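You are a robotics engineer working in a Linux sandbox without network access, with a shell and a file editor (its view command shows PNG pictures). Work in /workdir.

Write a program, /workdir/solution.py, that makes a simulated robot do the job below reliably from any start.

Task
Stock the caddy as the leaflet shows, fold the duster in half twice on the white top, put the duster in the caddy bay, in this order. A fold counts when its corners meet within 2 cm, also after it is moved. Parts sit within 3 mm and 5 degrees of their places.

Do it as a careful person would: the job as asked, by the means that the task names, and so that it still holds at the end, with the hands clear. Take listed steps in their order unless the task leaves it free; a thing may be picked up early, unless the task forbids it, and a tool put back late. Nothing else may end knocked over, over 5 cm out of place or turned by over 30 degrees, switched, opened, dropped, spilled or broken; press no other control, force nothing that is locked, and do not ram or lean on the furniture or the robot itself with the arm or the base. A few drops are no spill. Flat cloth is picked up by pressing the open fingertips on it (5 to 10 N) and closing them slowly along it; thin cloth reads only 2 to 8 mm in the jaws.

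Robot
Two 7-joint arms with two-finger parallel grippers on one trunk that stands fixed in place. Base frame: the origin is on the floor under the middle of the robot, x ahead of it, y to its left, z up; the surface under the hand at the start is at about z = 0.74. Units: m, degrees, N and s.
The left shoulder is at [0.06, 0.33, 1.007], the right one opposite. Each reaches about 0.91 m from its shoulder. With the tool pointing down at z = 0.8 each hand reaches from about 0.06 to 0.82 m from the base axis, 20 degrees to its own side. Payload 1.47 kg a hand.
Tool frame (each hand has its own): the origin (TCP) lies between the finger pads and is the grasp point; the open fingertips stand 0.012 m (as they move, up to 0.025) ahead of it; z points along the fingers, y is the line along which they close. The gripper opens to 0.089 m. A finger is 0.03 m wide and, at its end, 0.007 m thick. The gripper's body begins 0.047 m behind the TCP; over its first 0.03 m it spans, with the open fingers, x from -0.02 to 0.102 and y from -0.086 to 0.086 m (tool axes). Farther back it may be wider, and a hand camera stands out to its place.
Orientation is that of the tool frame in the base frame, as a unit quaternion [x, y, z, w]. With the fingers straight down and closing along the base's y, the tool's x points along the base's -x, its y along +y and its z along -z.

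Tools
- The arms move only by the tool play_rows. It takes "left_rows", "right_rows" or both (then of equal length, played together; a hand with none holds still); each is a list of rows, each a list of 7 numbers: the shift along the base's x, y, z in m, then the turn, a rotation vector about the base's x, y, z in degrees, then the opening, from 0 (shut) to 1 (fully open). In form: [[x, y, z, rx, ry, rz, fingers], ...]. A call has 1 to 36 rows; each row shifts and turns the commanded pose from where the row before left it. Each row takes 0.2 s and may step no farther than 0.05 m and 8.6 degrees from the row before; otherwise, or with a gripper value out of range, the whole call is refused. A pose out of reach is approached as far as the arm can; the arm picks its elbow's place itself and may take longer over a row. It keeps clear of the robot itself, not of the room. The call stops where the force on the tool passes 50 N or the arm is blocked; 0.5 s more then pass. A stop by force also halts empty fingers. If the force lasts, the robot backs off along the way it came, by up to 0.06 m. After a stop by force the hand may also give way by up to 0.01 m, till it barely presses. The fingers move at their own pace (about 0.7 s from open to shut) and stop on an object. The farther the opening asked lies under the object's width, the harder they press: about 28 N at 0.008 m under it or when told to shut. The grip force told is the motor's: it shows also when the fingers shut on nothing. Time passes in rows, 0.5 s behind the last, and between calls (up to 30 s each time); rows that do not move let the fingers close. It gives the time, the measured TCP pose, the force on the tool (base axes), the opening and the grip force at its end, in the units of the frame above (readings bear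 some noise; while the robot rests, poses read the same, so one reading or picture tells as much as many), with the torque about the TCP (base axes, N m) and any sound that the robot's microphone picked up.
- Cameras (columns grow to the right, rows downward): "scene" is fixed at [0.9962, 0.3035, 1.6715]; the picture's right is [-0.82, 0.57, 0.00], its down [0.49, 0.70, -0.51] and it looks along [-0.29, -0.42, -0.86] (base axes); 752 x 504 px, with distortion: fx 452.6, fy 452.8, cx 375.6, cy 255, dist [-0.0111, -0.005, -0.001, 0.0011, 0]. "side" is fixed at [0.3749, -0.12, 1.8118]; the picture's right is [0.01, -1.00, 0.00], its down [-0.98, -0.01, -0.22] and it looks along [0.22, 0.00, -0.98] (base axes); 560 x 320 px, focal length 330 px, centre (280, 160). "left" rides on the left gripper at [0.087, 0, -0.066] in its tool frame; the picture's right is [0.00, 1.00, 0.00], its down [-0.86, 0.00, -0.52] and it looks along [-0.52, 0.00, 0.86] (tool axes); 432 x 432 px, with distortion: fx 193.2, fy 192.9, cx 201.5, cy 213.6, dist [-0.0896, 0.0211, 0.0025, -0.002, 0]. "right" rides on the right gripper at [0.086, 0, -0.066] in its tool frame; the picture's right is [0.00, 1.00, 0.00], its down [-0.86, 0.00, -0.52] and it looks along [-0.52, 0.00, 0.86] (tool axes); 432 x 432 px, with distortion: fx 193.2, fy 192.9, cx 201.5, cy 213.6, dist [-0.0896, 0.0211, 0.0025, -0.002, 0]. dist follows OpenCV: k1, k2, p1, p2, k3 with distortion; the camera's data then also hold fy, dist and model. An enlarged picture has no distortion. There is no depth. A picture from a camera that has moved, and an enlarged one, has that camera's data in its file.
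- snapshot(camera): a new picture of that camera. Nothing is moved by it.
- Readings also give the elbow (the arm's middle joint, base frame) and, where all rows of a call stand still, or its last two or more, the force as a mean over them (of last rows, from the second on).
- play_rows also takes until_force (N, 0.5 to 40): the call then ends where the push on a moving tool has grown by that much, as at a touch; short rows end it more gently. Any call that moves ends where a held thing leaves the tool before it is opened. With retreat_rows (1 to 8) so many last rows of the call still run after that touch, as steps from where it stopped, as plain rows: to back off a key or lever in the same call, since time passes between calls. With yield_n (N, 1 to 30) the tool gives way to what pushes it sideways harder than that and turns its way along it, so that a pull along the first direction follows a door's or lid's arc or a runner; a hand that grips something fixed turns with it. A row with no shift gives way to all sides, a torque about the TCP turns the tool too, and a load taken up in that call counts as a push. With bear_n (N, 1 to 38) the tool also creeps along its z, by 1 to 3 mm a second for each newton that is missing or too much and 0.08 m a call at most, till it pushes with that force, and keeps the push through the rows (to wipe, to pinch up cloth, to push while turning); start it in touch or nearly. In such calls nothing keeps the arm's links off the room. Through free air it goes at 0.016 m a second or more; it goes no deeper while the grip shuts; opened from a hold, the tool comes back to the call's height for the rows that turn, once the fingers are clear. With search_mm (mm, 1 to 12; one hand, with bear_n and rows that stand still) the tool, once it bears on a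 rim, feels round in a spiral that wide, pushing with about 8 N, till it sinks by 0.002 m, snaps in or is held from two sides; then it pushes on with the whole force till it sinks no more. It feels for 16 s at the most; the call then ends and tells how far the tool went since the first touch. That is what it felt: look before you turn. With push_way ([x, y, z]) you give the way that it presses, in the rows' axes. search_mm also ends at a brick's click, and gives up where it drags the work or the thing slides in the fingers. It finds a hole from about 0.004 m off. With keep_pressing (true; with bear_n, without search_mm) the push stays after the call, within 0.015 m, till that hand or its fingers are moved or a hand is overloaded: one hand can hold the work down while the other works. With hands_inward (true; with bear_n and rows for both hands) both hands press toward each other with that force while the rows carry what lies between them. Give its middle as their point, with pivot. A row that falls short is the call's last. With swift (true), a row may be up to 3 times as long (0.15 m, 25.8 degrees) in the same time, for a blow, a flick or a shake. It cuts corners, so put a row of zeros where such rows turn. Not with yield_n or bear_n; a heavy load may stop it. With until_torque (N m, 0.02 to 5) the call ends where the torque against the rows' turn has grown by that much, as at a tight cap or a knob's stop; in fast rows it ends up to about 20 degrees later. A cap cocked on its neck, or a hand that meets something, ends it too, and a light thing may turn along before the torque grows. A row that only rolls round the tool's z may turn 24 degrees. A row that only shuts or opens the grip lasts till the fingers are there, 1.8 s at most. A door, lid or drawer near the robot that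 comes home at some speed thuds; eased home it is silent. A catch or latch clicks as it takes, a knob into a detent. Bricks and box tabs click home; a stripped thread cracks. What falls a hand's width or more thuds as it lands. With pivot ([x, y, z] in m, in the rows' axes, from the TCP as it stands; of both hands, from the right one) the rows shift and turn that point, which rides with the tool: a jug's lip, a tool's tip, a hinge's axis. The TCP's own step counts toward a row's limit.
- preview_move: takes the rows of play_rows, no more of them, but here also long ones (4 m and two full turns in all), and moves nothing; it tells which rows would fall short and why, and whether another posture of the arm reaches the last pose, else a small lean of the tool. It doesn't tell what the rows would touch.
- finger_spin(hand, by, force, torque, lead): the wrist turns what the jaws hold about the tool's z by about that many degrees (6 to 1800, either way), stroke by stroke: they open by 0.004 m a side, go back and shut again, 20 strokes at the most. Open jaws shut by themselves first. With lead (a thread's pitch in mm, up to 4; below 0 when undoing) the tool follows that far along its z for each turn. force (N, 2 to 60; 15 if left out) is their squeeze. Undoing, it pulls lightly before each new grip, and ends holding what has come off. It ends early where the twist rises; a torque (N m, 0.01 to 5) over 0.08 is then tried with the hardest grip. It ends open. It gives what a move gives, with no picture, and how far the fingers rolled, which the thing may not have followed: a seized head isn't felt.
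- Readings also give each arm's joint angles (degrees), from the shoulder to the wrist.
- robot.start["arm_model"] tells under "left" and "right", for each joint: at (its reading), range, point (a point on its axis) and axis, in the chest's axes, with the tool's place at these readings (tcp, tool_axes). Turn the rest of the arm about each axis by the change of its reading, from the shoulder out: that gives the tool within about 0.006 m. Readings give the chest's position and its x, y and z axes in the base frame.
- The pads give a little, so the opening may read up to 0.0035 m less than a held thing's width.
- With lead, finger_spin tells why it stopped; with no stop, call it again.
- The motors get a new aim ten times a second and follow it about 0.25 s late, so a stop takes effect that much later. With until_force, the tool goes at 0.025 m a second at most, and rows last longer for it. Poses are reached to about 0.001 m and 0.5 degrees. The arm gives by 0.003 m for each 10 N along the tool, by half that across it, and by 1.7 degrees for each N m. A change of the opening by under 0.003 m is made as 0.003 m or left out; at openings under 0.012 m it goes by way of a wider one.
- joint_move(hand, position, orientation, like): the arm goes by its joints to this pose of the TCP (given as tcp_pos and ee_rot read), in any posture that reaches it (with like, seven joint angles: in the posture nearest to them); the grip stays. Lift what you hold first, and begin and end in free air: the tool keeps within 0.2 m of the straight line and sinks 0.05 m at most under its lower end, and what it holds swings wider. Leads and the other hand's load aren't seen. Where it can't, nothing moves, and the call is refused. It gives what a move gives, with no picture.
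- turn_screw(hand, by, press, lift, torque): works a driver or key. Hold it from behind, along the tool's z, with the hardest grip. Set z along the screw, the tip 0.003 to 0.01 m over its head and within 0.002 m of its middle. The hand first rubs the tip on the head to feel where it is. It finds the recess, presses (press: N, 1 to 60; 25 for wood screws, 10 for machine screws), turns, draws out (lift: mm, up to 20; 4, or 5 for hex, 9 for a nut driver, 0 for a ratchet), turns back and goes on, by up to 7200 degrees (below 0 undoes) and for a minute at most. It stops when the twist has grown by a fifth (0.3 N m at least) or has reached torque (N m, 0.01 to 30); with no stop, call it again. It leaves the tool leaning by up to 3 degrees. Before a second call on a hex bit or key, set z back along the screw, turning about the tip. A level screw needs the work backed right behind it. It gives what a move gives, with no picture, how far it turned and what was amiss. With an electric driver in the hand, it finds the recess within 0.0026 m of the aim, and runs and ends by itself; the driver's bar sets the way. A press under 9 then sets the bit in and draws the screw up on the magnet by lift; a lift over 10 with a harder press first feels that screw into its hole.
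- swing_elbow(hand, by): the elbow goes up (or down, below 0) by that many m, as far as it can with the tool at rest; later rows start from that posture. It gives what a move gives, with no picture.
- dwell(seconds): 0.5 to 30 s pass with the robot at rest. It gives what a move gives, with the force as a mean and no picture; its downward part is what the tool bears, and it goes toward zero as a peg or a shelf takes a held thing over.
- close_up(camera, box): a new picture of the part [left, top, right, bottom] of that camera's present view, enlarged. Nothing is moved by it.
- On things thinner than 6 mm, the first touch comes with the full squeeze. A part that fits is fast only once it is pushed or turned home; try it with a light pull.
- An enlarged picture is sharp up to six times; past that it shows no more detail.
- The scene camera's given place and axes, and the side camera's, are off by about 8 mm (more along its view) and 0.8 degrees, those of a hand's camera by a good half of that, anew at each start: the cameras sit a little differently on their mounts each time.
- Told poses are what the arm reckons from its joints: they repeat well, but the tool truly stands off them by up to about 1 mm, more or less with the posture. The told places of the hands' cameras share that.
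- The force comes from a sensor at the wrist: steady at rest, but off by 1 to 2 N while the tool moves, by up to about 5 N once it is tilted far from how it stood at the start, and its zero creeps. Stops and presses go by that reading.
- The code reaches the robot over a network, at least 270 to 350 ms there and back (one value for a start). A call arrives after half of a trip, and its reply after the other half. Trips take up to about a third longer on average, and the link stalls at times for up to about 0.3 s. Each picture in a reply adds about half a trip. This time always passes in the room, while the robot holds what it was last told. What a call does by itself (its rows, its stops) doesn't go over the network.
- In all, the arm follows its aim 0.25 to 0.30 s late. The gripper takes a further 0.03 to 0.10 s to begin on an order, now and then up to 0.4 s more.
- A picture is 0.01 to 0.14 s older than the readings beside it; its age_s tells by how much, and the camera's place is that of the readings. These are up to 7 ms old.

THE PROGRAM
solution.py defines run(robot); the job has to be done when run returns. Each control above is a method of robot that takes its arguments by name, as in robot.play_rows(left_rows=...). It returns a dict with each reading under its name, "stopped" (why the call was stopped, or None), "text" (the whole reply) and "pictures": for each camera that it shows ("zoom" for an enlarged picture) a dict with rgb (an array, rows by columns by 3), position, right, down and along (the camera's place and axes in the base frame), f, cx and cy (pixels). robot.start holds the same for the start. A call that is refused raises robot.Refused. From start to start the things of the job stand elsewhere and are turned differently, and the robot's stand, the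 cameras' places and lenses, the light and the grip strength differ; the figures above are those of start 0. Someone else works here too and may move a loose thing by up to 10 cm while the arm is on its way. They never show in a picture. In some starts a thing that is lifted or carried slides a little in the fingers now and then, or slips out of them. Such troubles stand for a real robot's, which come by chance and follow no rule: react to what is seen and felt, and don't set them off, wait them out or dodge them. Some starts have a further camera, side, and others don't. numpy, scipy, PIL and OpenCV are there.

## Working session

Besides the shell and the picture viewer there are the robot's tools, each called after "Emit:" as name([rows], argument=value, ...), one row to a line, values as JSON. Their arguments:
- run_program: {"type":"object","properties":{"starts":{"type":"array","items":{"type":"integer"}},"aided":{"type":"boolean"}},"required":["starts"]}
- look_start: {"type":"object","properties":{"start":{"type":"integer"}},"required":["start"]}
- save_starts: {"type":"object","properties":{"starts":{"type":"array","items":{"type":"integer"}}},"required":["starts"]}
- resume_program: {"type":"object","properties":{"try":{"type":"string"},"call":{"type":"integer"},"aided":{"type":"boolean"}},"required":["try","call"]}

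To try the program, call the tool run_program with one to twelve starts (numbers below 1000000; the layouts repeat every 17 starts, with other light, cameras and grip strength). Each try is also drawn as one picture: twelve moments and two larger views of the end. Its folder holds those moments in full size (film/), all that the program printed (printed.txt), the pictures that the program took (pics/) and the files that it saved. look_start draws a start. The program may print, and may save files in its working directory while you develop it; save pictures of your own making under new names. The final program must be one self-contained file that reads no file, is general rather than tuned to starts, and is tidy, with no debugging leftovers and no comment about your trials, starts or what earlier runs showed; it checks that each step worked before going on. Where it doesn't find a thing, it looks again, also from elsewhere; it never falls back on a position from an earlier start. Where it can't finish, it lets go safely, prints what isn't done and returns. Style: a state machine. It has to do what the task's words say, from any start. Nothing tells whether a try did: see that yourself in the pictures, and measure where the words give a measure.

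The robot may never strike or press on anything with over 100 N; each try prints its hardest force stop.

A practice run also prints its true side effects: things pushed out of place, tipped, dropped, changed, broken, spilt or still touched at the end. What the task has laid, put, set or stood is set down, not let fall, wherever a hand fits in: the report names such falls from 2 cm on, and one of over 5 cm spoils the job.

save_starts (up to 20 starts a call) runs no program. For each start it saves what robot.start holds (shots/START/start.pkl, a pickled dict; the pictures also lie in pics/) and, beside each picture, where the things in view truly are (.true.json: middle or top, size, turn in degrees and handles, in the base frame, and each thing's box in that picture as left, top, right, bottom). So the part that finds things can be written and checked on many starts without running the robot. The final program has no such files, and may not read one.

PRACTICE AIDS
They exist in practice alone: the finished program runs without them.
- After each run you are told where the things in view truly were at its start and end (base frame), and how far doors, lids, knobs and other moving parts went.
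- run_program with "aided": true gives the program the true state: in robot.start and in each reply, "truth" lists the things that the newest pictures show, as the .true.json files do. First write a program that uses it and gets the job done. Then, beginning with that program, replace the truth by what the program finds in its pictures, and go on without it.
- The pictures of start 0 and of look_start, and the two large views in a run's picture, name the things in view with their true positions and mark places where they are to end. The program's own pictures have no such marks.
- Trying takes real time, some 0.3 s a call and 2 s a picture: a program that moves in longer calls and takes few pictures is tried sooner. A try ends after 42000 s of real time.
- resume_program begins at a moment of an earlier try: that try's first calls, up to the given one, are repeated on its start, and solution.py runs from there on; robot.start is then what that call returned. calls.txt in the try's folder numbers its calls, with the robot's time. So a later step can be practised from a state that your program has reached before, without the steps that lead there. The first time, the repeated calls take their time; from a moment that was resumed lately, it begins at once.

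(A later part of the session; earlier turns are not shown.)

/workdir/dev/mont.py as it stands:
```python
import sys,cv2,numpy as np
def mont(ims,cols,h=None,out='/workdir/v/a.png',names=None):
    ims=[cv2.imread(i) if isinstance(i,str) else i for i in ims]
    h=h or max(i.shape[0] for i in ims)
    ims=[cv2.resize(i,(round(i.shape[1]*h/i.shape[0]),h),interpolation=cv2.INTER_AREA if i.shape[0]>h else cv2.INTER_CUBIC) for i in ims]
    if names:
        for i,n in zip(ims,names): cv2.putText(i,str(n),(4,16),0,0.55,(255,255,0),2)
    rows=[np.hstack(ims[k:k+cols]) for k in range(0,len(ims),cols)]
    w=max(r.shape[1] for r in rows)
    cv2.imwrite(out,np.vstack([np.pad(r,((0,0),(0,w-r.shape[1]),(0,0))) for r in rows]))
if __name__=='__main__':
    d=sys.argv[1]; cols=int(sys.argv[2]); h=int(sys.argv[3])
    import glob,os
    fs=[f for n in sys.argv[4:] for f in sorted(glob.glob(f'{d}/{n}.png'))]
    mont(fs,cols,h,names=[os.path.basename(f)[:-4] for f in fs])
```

View /workdir/v/a.png

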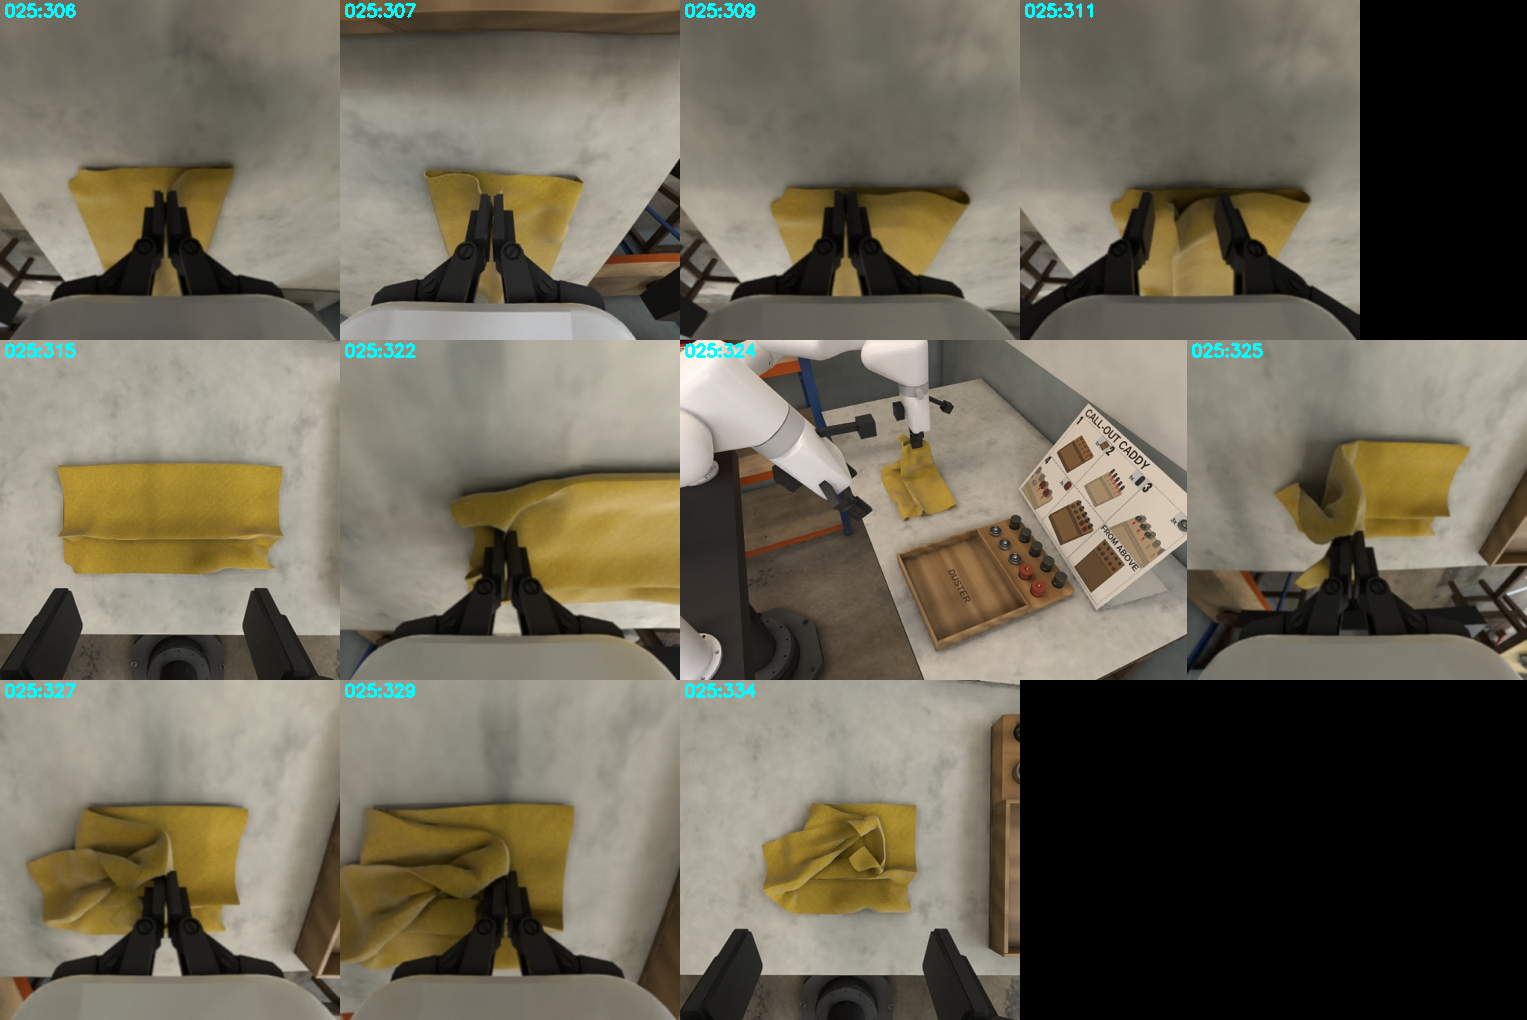

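```bash
cd /workdir/dev && ls -la && cat base.py && cat rig.py
```

```text
total 184
drwxr-xr-x 2 agent agent  4096 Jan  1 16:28 .
drwxr-xr-x 9 agent agent  4096 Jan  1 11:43 ..
-rw-r--r-- 1 agent agent  1402 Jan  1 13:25 base.py
-rw-r--r-- 1 agent agent  7929 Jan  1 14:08 caddy.py
-rw-r--r-- 1 agent agent  7364 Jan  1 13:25 cam.py
-rw-r--r-- 1 agent agent  2430 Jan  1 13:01 dbg.py
-rw-r--r-- 1 agent agent  1261 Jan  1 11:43 e1.py
-rw-r--r-- 1 agent agent   927 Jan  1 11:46 e2.py
-rw-r--r-- 1 agent agent  1532 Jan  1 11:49 e3.py
-rw-r--r-- 1 agent agent   996 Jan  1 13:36 e4.py
-rw-r--r-- 1 agent agent  1353 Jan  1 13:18 e5.py
-rwxr-xr-x 1 agent agent   200 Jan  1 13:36 lg
-rwxr-xr-x 1 agent agent   213 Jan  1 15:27 ll
-rwxr-xr-x 1 agent agent   101 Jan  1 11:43 mk
-rw-r--r-- 1 agent agent   869 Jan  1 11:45 mont.py
-rw-r--r-- 1 agent agent  1452 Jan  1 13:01 off.py
-rw-r--r-- 1 agent agent 12127 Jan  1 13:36 parts.py
-rw-r--r-- 1 agent agent  4378 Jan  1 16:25 res.py
-rw-r--r-- 1 agent agent  8038 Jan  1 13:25 rig.py
-rwxr-xr-x 1 agent agent   570 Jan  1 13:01 show
-rw-r--r-- 1 agent agent 25194 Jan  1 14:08 stock.py
-rw-r--r-- 1 agent agent  2926 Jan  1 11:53 t1.py
-rw-r--r-- 1 agent agent  1778 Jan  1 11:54 t2.py
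-rw-r--r-- 1 agent agent   827 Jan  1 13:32 t3.py
-rw-r--r-- 1 agent agent   803 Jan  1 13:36 t4.py
-rw-r--r-- 1 agent agent   915 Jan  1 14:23 x1.py
-rw-r--r-- 1 agent agent  1181 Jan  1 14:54 x2.py
-rw-r--r-- 1 agent agent  1311 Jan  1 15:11 x3.py
-rw-r--r-- 1 agent agent   920 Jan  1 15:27 x4.py
-rw-r--r-- 1 agent agent  1180 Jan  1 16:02 x5.py
-rw-r--r-- 1 agent agent  1009 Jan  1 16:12 x6.py
-rw-r--r-- 1 agent agent   790 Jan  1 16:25 x7.py
-rw-r--r-- 1 agent agent  1485 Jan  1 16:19 x8.py
-rw-r--r-- 1 agent agent  1363 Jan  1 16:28 x9.py
import collections
import enum
import functools
import itertools
import math
import time

import cv2
import numpy as np
from scipy import ndimage, optimize
from scipy.spatial.transform import Rotation

UP = np.array([0.0, 0.0, 1.0])
FULL_GAP = 0.0889
SIDES = ("left", "right")
LEAN = 30.0


def unit(v):
    v = np.asarray(v, float)
    return v / max(np.linalg.norm(v), 1e-12)


def heading(yaw):
    return np.array([math.cos(math.radians(yaw)), math.sin(math.radians(yaw)), 0.0])


def bearing_of(v):
    return math.degrees(math.atan2(v[1], v[0]))


def wrap(angle, period=360.0):
    return (angle + period / 2) % period - period / 2


def at_height(p, z):
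    return np.array([p[0], p[1], z], float)


def turn(rotvec_deg):
    return Rotation.from_rotvec(rotvec_deg, degrees=True).as_matrix()


def turn_between(a, b):
    return Rotation.from_matrix(b @ a.T).as_rotvec(degrees=True)


def tool_axes(yaw, lean=0.0, roll=0.0):
    """Tool axes with the camera on the side of `yaw` and the fingers leaning that way by `lean`."""
    h, t = heading(yaw), math.radians(lean)
    z = math.sin(t) * h - math.cos(t) * UP
    x = math.cos(t) * h + math.sin(t) * UP
    return turn(h * roll) @ np.column_stack([x, np.cross(z, x), z])


def tip_length(gap):
    """How far the fingertips stand ahead of the TCP at this opening."""
    return 0.012 + math.sqrt(0.055 ** 2 - (gap / 2 - 0.009) ** 2) - 0.042


# ---------------------------------------------------------------- the robot

SHORT = "fell short"


class Trouble(Exception):
    """A step did not work out."""


class Rig:
    """The two arms and their cameras, moved by poses instead of rows."""

    def __init__(self, robot):
        self.robot = robot
        self.state = dict(robot.start)
        self.asked = {s: FULL_GAP for s in SIDES}
        self.lens = {s: dict(robot.start["pictures"][s]) for s in SIDES}
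        self.white = {s: None for s in SIDES}
        self.mount = {s: np.zeros(6) for s in SIDES}
        model = robot.start["arm_model"]
        chest = np.array(robot.start["chest position"]), np.array(robot.start["chest axes"])
        self.shoulder = {s: chest[0] + np.array(model[s]["point"][0]) @ chest[1] for s in SIDES}
        self.bias = {s: tool_pose(self.lens[s])[0] - self.state[s + "_tcp_pos"] for s in SIDES}

    def call(self, name, **arguments):
        reply = getattr(self.robot, name)(**arguments)
        self.state.update(reply)
        return reply

    def pos(self, side):
        return self.bias[side] + self.state[side + "_tcp_pos"]

    def axes(self, side):
        return Rotation.from_quat(self.state[side + "_ee_rot"]).as_matrix()

    def force(self, side):
        return np.array(self.state[side + "_force"], float)

    def gap(self, side):
        return self.state[side + "_finger_gap"]

    def azimuth(self, side, point):
        return bearing_of(np.asarray(point)[:2] - self.shoulder[side][:2])

    def slack(self, side, tcp, axes):
        """By how much the arm is longer than this pose needs."""
        wrist = tcp - 0.247 * axes[:, 2] - self.shoulder[side]
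        along = wrist @ axes[:, 2]
        return 0.646 - math.hypot(np.linalg.norm(wrist - along * axes[:, 2]) - 0.076, along)

    def move(self, speed=0.22, spin=40.0, least=1, settle=0, left=None, right=None, **options):
        """Plays straight legs through (position, axes, gap) waypoints; None keeps a value. Gives why it stopped."""
        legs, goals = {}, {}
        for side, way in (("left", left), ("right", right)):
            if way is not None:
                poses = [(self.pos(side), self.axes(side), self.asked[side])]
                for point in way:
                    point = tuple(point) + (None,) * (3 - len(point))
                    poses.append(tuple(old if new is None else new for old, new in zip(poses[-1], point)))
                goals[side] = poses[-1]
                legs[side] = [(np.asarray(b[0], float) - a[0], turn_between(a[1], b[1]), a[2], b[2])
                              for a, b in zip(poses, poses[1:])]
        counts = [max(least, *(math.ceil(max(np.linalg.norm(shift) / speed, np.linalg.norm(twist) / spin) / 0.2)
                               for shift, twist, _, _ in both)) for both in zip(*legs.values())]
        rows = {}
        for side, way in legs.items():
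            rows[side] = [[*map(float, shift / n), *map(float, twist / n),
                           float(np.clip((a + (b - a) * (i + 1) / n) / FULL_GAP, 0, 1))]
                          for (shift, twist, a, b), n in zip(way, counts) for i in range(n)]
            rows[side] += [[0.0] * 6 + rows[side][-1][6:]] * settle
        for i in range(0, sum(counts) + settle, 36):
            reply = self.call("play_rows", **{s + "_rows": r[i:i + 36] for s, r in rows.items()}, **options)
            for side in rows:
                self.asked[side] = rows[side][i:i + 36][-1][6] * FULL_GAP
            if "left the tool" in (reply["stopped"] or ""):
                raise Trouble("something slipped out of the fingers")
            if reply["stopped"]:
                return reply["stopped"]
        for side, (tcp, axes, _) in goals.items():
            off = np.linalg.norm(self.pos(side) - tcp), np.linalg.norm(turn_between(self.axes(side), axes))
            if "bear_n" not in options and (off[0] > 0.005 or off[1] > 2.5):
                return SHORT
        return None

    def go(self, side, *way, **options):
        return self.move(**{side: way}, **options)

    def grip(self, side, gap, rows=1):
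        return self.go(side, (None, None, gap), least=rows, settle=1)

    def swing(self, side, tcp, axes):
        """Goes to a pose in free air by the joints, ending with the elbow up and a little outward."""
        inward = self.azimuth(side, tcp) * (-1 if side == "left" else 1)
        like = [inward + 35, 15, -40, 115, 25, 45, -15]
        try:
            self.call("joint_move", hand=side, position=[float(v) for v in tcp], like=like,
                      orientation=Rotation.from_matrix(axes).as_quat().tolist())
        except self.robot.Refused:
            self.go(side, (tcp, axes))

    def flipped(self, side):
        """Whether the wrist has bent over backward, which shortens the arm's reach."""
        joints = self.state[side + "_joint angles"]
        return joints[5] < 0 or abs(joints[4]) > 140

    def travel(self, side, tcp, axes, gap=None, safe=0.0, **options):
        """A straight move through free air; an awkward posture is first mended at the height `safe`."""
        if not self.flipped(side) and not self.go(side, (tcp, axes, gap), **options) and not self.flipped(side):
            return
        here = self.pos(side)
        self.go(side, (at_height(here, max(here[2], safe)),))
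        self.swing(side, at_height(tcp, max(tcp[2], safe)), axes)
        if self.go(side, (tcp, axes, gap), **options):
            raise Trouble("a pose was not reached")

    def look(self, side, at=None):
        """A picture by a hand's camera, enlarged to just hold the points `at`."""
        if at is None:
            picture = self.call("snapshot", camera=side)["pictures"][side]
        else:
            R = self.axes(side)
            right, down, along = (R @ CAMERA_AXES).T
            lens = dict(self.lens[side], position=self.pos(side) + R @ CAMERA_AT, right=right, down=down, along=along)
            size = np.array(lens["rgb"].shape[1::-1])
            px = np.clip(View(lens, 0.0, np.ones(3), self.mount[side]).project(np.reshape(at, (-1, 3))), 0, size)
            half = np.clip(np.ptp(px, axis=0).max() / 2 + 4, size.min() / 12, size.min() * 0.4)
            middle = np.clip((px.min(0) + px.max(0)) / 2, half, size - half)
            box = [int(v) for v in (*(middle - half), *(middle + half))]
            picture = self.call("close_up", camera=side, box=box)["pictures"]["zoom"]
        view = View(picture, self.gap(side), self.white[side], self.mount[side])
        self.white[side] = view.white
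        tcp, axes = tool_pose(picture)
        self.state[side + "_tcp_pos"] = tcp - self.bias[side]
        self.state[side + "_ee_rot"] = Rotation.from_matrix(axes).as_quat()
        return view


def eye_pose(eye, yaw, lean=LEAN):
    """The tool pose that puts the camera at `eye`."""
    axes = tool_axes(yaw, lean)
    return np.asarray(eye, float) - axes @ CAMERA_AT, axes


def aim_pose(target, distance, yaw, lean=LEAN):
    """The tool pose that shows `target` a little above the picture's middle, clear of the fingers."""
    camera = tool_axes(yaw, lean) @ CAMERA_AXES
    return eye_pose(target - distance * unit(camera[:, 2] - 0.25 * camera[:, 1]), yaw, lean)


def around(point, radius):
    return np.asarray(point, float) + radius * spokes(8)


@functools.lru_cache(None)
def hand_points(gap):
    """Points on the fingers, their links, the gripper's body and the camera, in the tool's axes."""
    tip = tip_length(gap)
    profile = [(0, 0), (0.007, 0), (0.007, 0.012), (0.013, 0.013), (0.013, 0.026), (0.015, 0.04), (0.03, 0.055),
               (0.046, 0.07), (0, 0.02)]
    points = [(x, s * (gap / 2 + out), tip - back) for out, back in profile for s in (1, -1)
              for x in np.linspace(-0.015, 0.015, 5)]
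    body = [(-0.024, -0.041, 0.05), (0.03, -0.041, 0.05), (0.102, -0.047, 0.025), (-0.06, -0.085, 0.04), (-0.06, -0.12, 0.04)]
    return np.array(points + [(x, y, z) for x, z, half in body for y in np.linspace(-half, half, 7)])
```

```bash
cd /workdir/dev && cat cam.py && cat res.py && cat dbg.py && cat x9.py && cat mk show ll off.py
```

```text
# ---------------------------------------------------------------- pictures

CAMERA_AT = np.array([0.0864, 0.0, -0.0662])
CAMERA_AXES = np.array([[0.0, -0.8558, -0.5173], [1.0, 0.0, 0.0], [0.0, -0.5173, 0.8558]])


def camera_pose(picture):
    u, _, vt = np.linalg.svd(np.column_stack([picture["right"], picture["down"], picture["along"]]))
    return np.array(picture["position"], float), u @ vt


def tool_pose(picture):
    """The pose of the tool whose camera took this picture."""
    centre, axes = camera_pose(picture)
    return centre - axes @ CAMERA_AXES.T @ CAMERA_AT, axes @ CAMERA_AXES.T


class View:
    """A hand camera's picture, with the geometry and the colour measures that go with it."""

    def __init__(self, picture, gap, white=None, mount=np.zeros(6)):
        self.rgb = np.ascontiguousarray(picture["rgb"])
        self.told = camera_pose(picture)
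        self.K = np.array([[picture["f"], 0, picture["cx"]], [0, picture.get("fy", picture["f"]), picture["cy"]],
                           [0, 0, 1.0]])
        self.dist = np.array(picture.get("dist", np.zeros(5)), float)
        self.gap = gap
        self.hidden = np.zeros(self.rgb.shape[:2], np.uint8)
        self.remount(mount)
        smooth = cv2.GaussianBlur(self.rgb.astype(np.float32), (0, 0), 0.8) + 2.0
        self.white = white_of(smooth) if white is None else white
        r, g, b = np.moveaxis(smooth / self.white.astype(np.float32), -1, 0)
        self.light = (r + g + b) / 3
        self.warm = (r - b) / (r + b)
        self.red = (r - g) / (r + g)
        self.yellow = (g - b) / (g + b) - self.red

    def remount(self, mount):
        """Corrects the told camera by a shift (m) and a turn (degrees) in its own axes."""
        self.centre = self.told[0] + self.told[1] @ mount[:3]
        self.axes = self.told[1] @ turn(mount[3:])

    def project(self, points):
        q = (np.asarray(points, float) - self.centre) @ self.axes
        depth = np.maximum(q[..., 2], 1e-4)
        x, y = q[..., 0] / depth, q[..., 1] / depth
        k1, k2, p1, p2, k3 = self.dist
        r2 = np.minimum(x * x + y * y, 4.0)
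        s = 1 + r2 * (k1 + r2 * (k2 + r2 * k3))
        u = x * s + 2 * p1 * x * y + p2 * (r2 + 2 * x * x)
        v = y * s + p1 * (r2 + 2 * y * y) + 2 * p2 * x * y
        return np.stack([self.K[0, 0] * u + self.K[0, 2], self.K[1, 1] * v + self.K[1, 2]], -1)

    def own_rays(self, pixels):
        px = np.asarray(pixels, float)
        stop = (cv2.TERM_CRITERIA_COUNT, 20, 0)
        xy = cv2.undistortPointsIter(px.reshape(-1, 1, 2), self.K, self.dist, None, None, stop).reshape(px.shape)
        return np.concatenate([xy, np.ones(px.shape[:-1] + (1,))], -1)

    def on_level(self, own_rays, z):
        d = own_rays @ self.axes.T
        return self.centre + d * ((z - self.centre[2]) / d[..., 2])[..., None]

    def hide(self, hulls):
        """From now on, what lies behind these convex things counts as not seen."""
        self.hidden[:] = 0
        for points in hulls:
            cv2.fillConvexPoly(self.hidden, cv2.convexHull(self.project(points).round().astype(np.int32)), 1)

    def clear(self, points, margin=0.002):
        """Which points lie in the picture and are not hidden, as by the camera's own gripper."""
        px = self.project(points)
        rows, columns = self.rgb.shape[:2]
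        ok = (px[..., 0] > 1) & (px[..., 0] < columns - 2) & (px[..., 1] > 1) & (px[..., 1] < rows - 2)
        cells = np.where(ok[..., None], px, 0).round().astype(int)
        ok &= self.hidden[cells[..., 1], cells[..., 0]] == 0
        eye = CAMERA_AT + CAMERA_AXES @ ((self.centre - self.told[0]) @ self.told[1])
        way = ((np.asarray(points) - self.centre) @ self.told[1] @ CAMERA_AXES.T).astype(np.float32)
        way[np.abs(way) < 1e-9] = 1e-9
        half, tip = self.gap / 2, tip_length(self.gap)
        boxes = [((-0.04, -0.058, -0.16), (0.034, 0.058, -0.041))]
        for s in (1, -1):
            boxes += [((-0.015, s * half, tip - 0.045), (0.015, s * (half + 0.007), tip)),
                      ((-0.016, s * half, tip - 0.06), (0.016, s * (half + 0.018), tip - 0.013)),
                      ((-0.017, s * half, tip - 0.1), (0.017, s * (half + 0.05), tip - 0.04))]
        for a, b in boxes:
            near = (np.minimum(a, b) - margin - eye).astype(np.float32) / way
            far = (np.maximum(a, b) + margin - eye).astype(np.float32) / way
            enter, leave = np.minimum(near, far).max(-1), np.maximum(near, far).min(-1)
            ok &= ~((enter < leave) & (enter < 1) & (leave > 0))
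        return ok

    def sample(self, image, points):
        px = self.project(points).astype(np.float32)
        return cv2.remap(image, px[..., 0], px[..., 1], cv2.INTER_LINEAR, borderMode=cv2.BORDER_REPLICATE)

    def edges(self, image, points, normals, reach, width=0.0006):
        """Along each normal, the offset at which the image rises most steeply, and by how much."""
        offsets = np.linspace(-reach, reach, 41)
        lines = points[:, None] + normals[:, None] * offsets[:, None]
        rise = self.sample(image, lines + normals[:, None] * width) - self.sample(image, lines - normals[:, None] * width)
        best = np.clip(rise.argmax(1), 1, 39)
        a, b, c = (rise[np.arange(len(best)), best + k] for k in (-1, 0, 1))
        found = offsets[best] + np.clip(0.5 * (a - c) / np.minimum(a - 2 * b + c, -1e-9), -1, 1) * reach / 20
        seen = (b >= a) & (b >= c) & self.clear(points + normals * (found[:, None] + 2 * width))
        return found, np.where(seen, b, 0.0)


def white_of(rgb):
    """The colour of the white top, which fills much of a picture taken from above."""
    px = rgb[:rgb.shape[0] // 2].reshape(-1, 3)
    px = px[(px.max(1) - px.min(1)) < 0.33 * px.max(1)]
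    low, high = np.percentile(px.sum(1), [45, 85])
    return np.median(px[(px.sum(1) >= low) & (px.sum(1) <= high)], axis=0)


class Plan:
    """A raster over a level rectangle: rows run along x, columns along y."""

    def __init__(self, low, high, step):
        self.low, self.step = np.array(low[:2], float), step
        self.xy = np.stack(np.meshgrid(np.arange(low[0], high[0], step), np.arange(low[1], high[1], step),
                                       indexing="ij"), -1)
        self.shape = self.xy.shape[:2]

    def at(self, z):
        return np.concatenate([self.xy, np.full(self.shape + (1,), z)], -1)

    def place(self, cells):
        return self.low + np.asarray(cells, float) * self.step

    def cell(self, places):
        return (np.asarray(places, float)[..., :2] - self.low) / self.step

    def mean(self, views, z, image_of):
        """The mean of the views' images on a level, and how many views see each cell."""
        level, (total, seen) = self.at(z), np.zeros((2,) + self.shape, np.float32)
        for view in views:
            ok = view.clear(level)
            total += ok * view.sample(image_of(view).astype(np.float32), level)
            seen += ok
        return total / np.maximum(seen, 1), seen

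    def read(self, image, places):
        cells = self.cell(places)
        return ndimage.map_coordinates(image.astype(np.float32), np.moveaxis(cells, -1, 0), order=1, mode="nearest")


def spokes(count):
    angles = (np.arange(count) + 0.5) * 2 * math.pi / count
    return np.column_stack([np.cos(angles), np.sin(angles), np.zeros(count)])

def resumed(robot, start=3):
    class R: pass
    R.start = pickle.load(open(f'/workdir/shots/{start}/start.pkl', 'rb'))
    rig = Rig(R); rig.robot = robot; rig.state.update(robot.start)
    for s in SIDES: rig.asked[s] = rig.gap(s) if rig.gap(s) > 0.015 else 0.0
    b = Bench(rig)
    d = glob.glob(f'/workdir/runs/011_start{start}')[0]
    m = pickle.load(open(sorted(glob.glob(d + '/c/m*.pkl'))[-1], 'rb'))
    rig.mount['right'], rig.white['right'] = m['mount'], m['white']
    b.caddy = Caddy([0.857, -0.375, 0.768], 0.0); b.front = (0.5, 0.0)
    b.seated = {(k, i) for k in KINDS for i in k.seats}
    DBG['cloth'] = True; DBG['truth'] = robot.start.get('truth'); DBG['call'] = DBG.get('first', 188)
    return rig, b
import glob
def own():
    return np.array(duster()['own_corners'])
def pinch(rig, side, xy, yaw, lean=0, gap=0.05, top=0.74):
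    ax = tool_axes(yaw, lean)
    rig.travel(side, at_height(xy, top + 0.10), ax, gap, 0.93)
    rig.go(side, (at_height(xy, top + 0.04),))
    rig.go(side, (at_height(xy, top + 0.005),), until_force=4)
    rig.go(side, (None, None, 0.0), least=8, bear_n=6)
def side_look(rig, side, target, yaw, dist=0.4, lean=110):
    rig.travel(side, *aim_pose(np.array(target), dist, yaw, lean), None, 0.95)
    return rig.look(side)
def fwd(axes, deg): return turn([0, -deg, 0]) @ axes
def touch_tcp(xy, ax, gap, top=0.74):
    tip = tip_length(gap)
    lean = abs(ax[2, 0])
    off = ax @ [-0.014 * np.sign(ax[2, 0]) * min(1, lean / 0.2), 0, tip]
    return at_height(xy, top) - off
def pinch2(rig, gap=0.04, rows=6, force=6, **spots):
    goal = {s: (touch_tcp(xy, ax, gap), ax) for s, (xy, ax) in spots.items()}
    for s, (p, ax) in goal.items():
        rig.travel(s, p + 0.07 * UP, ax, gap, 0.93)
    for s, (p, ax) in goal.items():
        rig.go(s, (p + 0.012 * UP,))
        rig.go(s, (p - 0.01 * UP,), until_force=4)
        rig.go(s, (None, None, 0.0), least=rows, bear_n=force, push_way=[0, 0, -1])
        rig.grip(s, 0.0)
        rig.go(s, (rig.pos(s) + 0.006 * UP,))
def top_view(rig, b, side='right', at=(0.67, 0.0)):
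    rig.travel(side, *eye_pose([at[0] - 0.03, at[1], 1.08], 0), FULL_GAP, 0.95); rig.look(side, around([at[0], at[1], 0.74], 0.27))
def pinch3(rig, side, corner, along, across, ax, gap=0.028, inset=0.008, depth=0.016, rows=5, force=6):
    """closes along `along` (pointing into the cloth); inner finger stays."""
    lean = abs(ax[2, 0]) > 0.05
    mid = corner + (inset + gap / 2) * along + across * (depth - (0.006 if lean else 0.015))
    p = touch_tcp(mid, ax, gap)
    rig.travel(side, p + 0.07 * UP, ax, gap, 0.93)
    rig.go(side, (p + 0.012 * UP,))
    rig.go(side, (p - 0.01 * UP,), until_force=4)
    rig.go(side, (rig.pos(side) + along * gap / 2, None, 0.0), least=rows, bear_n=force, push_way=[0, 0, -1])
    rig.go(side, (rig.pos(side) + 0.008 * UP,), settle=2)
def dirs(i, j, k):
    c = own(); return c[i], unit(at_height(c[j] - c[i], 0)), unit(at_height(c[k] - c[i], 0))
def pinch4(rig, side, corner, along, across, ax, gap=0.036, inset=0.005, depth=0.022, force=6, keep=0.5):
    lean = abs(ax[2, 0]) > 0.05
    mid = corner + (inset + gap / 2) * along + across * (depth - (0.006 if lean else 0.015))
    p = touch_tcp(mid, ax, gap)
    rig.travel(side, p + 0.07 * UP, ax, gap, 0.93)
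    rig.go(side, (p + 0.012 * UP,))
    rig.go(side, (p - 0.01 * UP,), until_force=4)
    rig.go(side, (rig.pos(side) + along * (gap - 0.013) * keep, None, 0.013), least=3, bear_n=force, push_way=[0, 0, -1])
    rig.go(side, (None, None, 0.0), bear_n=force, push_way=[0, 0, -1])
    rig.go(side, (rig.pos(side) + 0.008 * UP,))
def both(rig, y, *way, mid=0.03, **kw):
    return rig.move(left=[([x, mid + y, z], fwd(tool_axes(90, 0), l)) for x, z, l in way], right=[([x, mid - y, z], fwd(tool_axes(-90, 0), l)) for x, z, l in way], **kw)
def pinch5(rig, gap=0.044, force=8, **spots):
    goal = {s: (touch_tcp(xy, ax, gap), ax) for s, (xy, ax) in spots.items()}
    for s, (p, ax) in goal.items():
        rig.travel(s, p + 0.07 * UP, ax, gap, 0.93)
    rig.move(**{s: [(p + 0.008 * UP, ax)] for s, (p, ax) in goal.items()}, speed=0.1)
    rig.move(**{s: [(None,)] for s in goal}, least=3, bear_n=force, push_way=[0, 0, -1])
    rig.move(**{s: [(None, None, 0.0)] for s in goal}, least=5, bear_n=force, push_way=[0, 0, -1])
    rig.move(**{s: [(rig.pos(s) + 0.008 * UP,)] for s in goal}, settle=2)


import pickle, os, traceback
np.set_printoptions(precision=4, suppress=True, linewidth=250)
T0 = time.time()
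LOG = open('log.txt', 'a')
DBG = dict(pic=0, call=0, truth=None, rig=None)
def note(*a):
    print('  #', *[round(float(x), 4) if isinstance(x, (float, np.floating)) else x for x in a], file=LOG, flush=True)
def duster():
    for t in DBG['truth'] or []:
        if t['name'] == 'duster':
            return t
_call, _look = Rig.call, Rig.look
def call(self, name, **kw):
    DBG['rig'] = self
    try:
        r = _call(self, name, **kw)
    except Exception as e:
        print('REFUSED', name, e, file=LOG, flush=True); DBG['call'] += 1
        raise
    DBG['call'] += 1
    if r.get('truth'): DBG['truth'] = r['truth']
    if r.get('pictures'):
        DBG['pic'] = DBG['call']
        p = dict(list(r['pictures'].values())[0]); os.makedirs('c', exist_ok=True)
        cv2.imwrite('c/%03d.png' % DBG['pic'], p.pop('rgb')[:, :, ::-1], [cv2.IMWRITE_PNG_COMPRESSION, 1]); pickle.dump(p, open('c/%03d.pkl' % DBG['pic'], 'wb'))
    else:
        s = self.state
        hs = [h for h in SIDES if h + '_rows' in kw or kw.get('hand') == h] or SIDES
        ex = [l[:170] for l in r['text'].split('\n') if not l.startswith(('time_s', 'left_', 'right_', 'chest')) and 'joints allow' not in l and 'changed by as much' not in l]
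        print(DBG['call'], name[:5], 't%s/%.0f' % (s['time_s'], time.time() - T0), *['|%s%s F%s g%.1f/%.0f J%s' % (h[0], self.pos(h), self.force(h), 1e3 * self.gap(h), s[h + '_grasp_force'], np.round(s[h + '_joint angles']).astype(int).tolist()) for h in hs], 'TOUCH' if 'changed by as much' in r['text'] else '', ex or '', file=LOG, flush=True)
    return r
def look(self, side, at=None):
    v = _look(self, side, at)
    pickle.dump(dict(gap=v.gap, white=v.white, mount=self.mount[side], side=side, truth=DBG['truth'], state={k: x for k, x in self.state.items() if k not in ('pictures', 'arm_model', 'text')}), open('c/m%03d.pkl' % DBG['pic'], 'wb'))
    d = duster()
    print(DBG['call'], 'pic', side, (d['own_corners'], d['lies_open']) if d and DBG.get('cloth') else '', file=LOG, flush=True)
    return v
Rig.call, Rig.look = call, look
def scene(rig, cam='scene', box=None):
    rig.call('close_up', camera=cam, box=box) if box else rig.call('snapshot', camera=cam)
    d = duster()
    print(DBG['call'], 'pic', cam, (d['own_corners'], d['lies_open']) if d else '', file=LOG, flush=True)
def run(robot):
    DBG['first'] = 304
    rig, b = resumed(robot)
    y = 0.159
    both(rig, y, (0.76, 0.85, 20), (0.70, 0.81, 0), speed=0.1)
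    rig.look('left'); rig.look('right')
    c = own(); x0 = (c[1][0] + c[2][0]) / 2; mid = (c[1][1] + c[2][1]) / 2
    both(rig, y, (x0 + 0.055, 0.785, 0), (x0 + 0.048, 0.772, 0), mid=mid, speed=0.05)
    rig.look('left')
    rig.move(left=[(None, None, 0.05)], right=[(None, None, 0.05)], least=4)
    rig.look('left')
    rig.move(**{s: [(rig.pos(s) + 0.08 * UP,)] for s in SIDES})
    b.park('left'); top_view(rig, b, at=(0.69, 0.03))
    c = own(); p = (c[0] + c[1]) / 2; q = (c[2] + c[3]) / 2; e = unit(at_height(q - p, 0)); n = np.cross(UP, e)
    b.park('right')
    ax = tool_axes(bearing_of(n), 0)
    pinch5(rig, left=(p + 0.027 * e + 0.075 * n, ax)); rig.look('left')
    s = rig.pos('left'); W = np.linalg.norm(q - p)
    rig.go('left', (s + 0.06 * e + 0.08 * UP,), (s + (W / 2 - 0.027) * e + 0.12 * UP,), speed=0.1); scene(rig); rig.look('left')
    rig.go('left', (s + (W - 0.11) * e + 0.05 * UP, tool_axes(bearing_of(n), 15)), speed=0.1); rig.look('left')
    rig.go('left', (s + (W - 0.075) * e + 0.006 * UP, tool_axes(bearing_of(n), 15)), speed=0.05); rig.look('left')
    rig.grip('left', 0.05, 4); rig.go('left', (rig.pos('left') + 0.08 * UP,))
    b.park('left'); top_view(rig, b, at=(0.69, -0.03))
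#!/bin/bash
cd /workdir/dev; cat "$@" > ../solution.py; python3 -m py_compile ../solution.py && date
#!/usr/bin/env python3
import sys,glob
sys.path.insert(0,'/workdir/dev')
from mont import mont
# show cols height run:n,n,a-b ...
fs=[];names=[]
for a in sys.argv[3:]:
    run,ns=a.split(':'); d=glob.glob(f'/workdir/runs/{run}')+glob.glob(f'/workdir/runs/{run}*'); d=d[0]
    for n in ns.split(','):
        for k in (range(int(n.split('-')[0]),int(n.split('-')[1])+1) if '-' in n else [int(n)]):
            for f in glob.glob(f'{d}/c/{k:03d}.png')[:1]: fs.append(f); names.append(f"{run.split('start')[-1]}:{k}")
mont(fs,int(sys.argv[1]),int(sys.argv[2]),names=names)
#!/bin/bash
# compact log
cat /workdir/runs/$1*/log.txt | sed -E 's/ J\[[^]]*\]//g; s/ +/ /g; s/(\.[0-9]{3})[0-9]+/\1/g; s/play_ t/t/; s/\], \[/][/g; s/\b0\././g; s/, /,/g' | grep -E "${2:-.}" | cut -c1-${3:-190}
import sys,pickle,glob,os,json
for _f in ['base','cam','caddy','parts','cloth']:
    if os.path.exists(f'/workdir/dev/{_f}.py'): exec(open(f'/workdir/dev/{_f}.py').read())
sys.path.insert(0,'/workdir/dev')
from mont import mont
np.set_printoptions(precision=4, suppress=True, linewidth=200)
def load(f,side='right',white=None,mount=np.zeros(6)):
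    d=pickle.load(open(f,'rb')); v=View(d['pic'],d['state'][side+'_finger_gap'],white,mount); v.state=d['state']; return v
def grid(im,x0,y0,res,step,sx=1,sy=1):
    im=im.copy()
    for k in range(-200,200):
        u=int(round((k*step-x0)*sx/res)); v=int(round((k*step-y0)*sy/res))
        if 0<=u<im.shape[1]:
            im[:,u]=im[:,u]*0.6+np.array([0,255,255])*0.4; cv2.putText(im,'%g'%round(k*step*1000),(u+2,10),0,0.35,(255,0,0),1)
        if 0<=v<im.shape[0]:
            im[v]=im[v]*0.6+np.array([0,255,255])*0.4; cv2.putText(im,'%g'%round(k*step*1000),(2,v-2),0,0.35,(255,0,0),1)
    return im
def gray(a,lo,hi): return cv2.cvtColor(np.clip((a-lo)/(hi-lo)*255,0,255).astype(np.uint8),cv2.COLOR_GRAY2BGR)
def pic(run,n):
    d=glob.glob(f'/workdir/runs/{run}*')[0]
    p=pickle.load(open(f'{d}/c/{n:03d}.pkl','rb')); p['rgb']=cv2.imread(f'{d}/c/{n:03d}.png')[:,:,::-1]
    m=pickle.load(open(f'{d}/c/m{n:03d}.pkl','rb')) if os.path.exists(f'{d}/c/m{n:03d}.pkl') else dict(gap=0.089,white=None,mount=np.zeros(6))
    v=View(p,m['gap'],m['white'],m['mount']); v.meta=m; return v
def note(*a): pass
```

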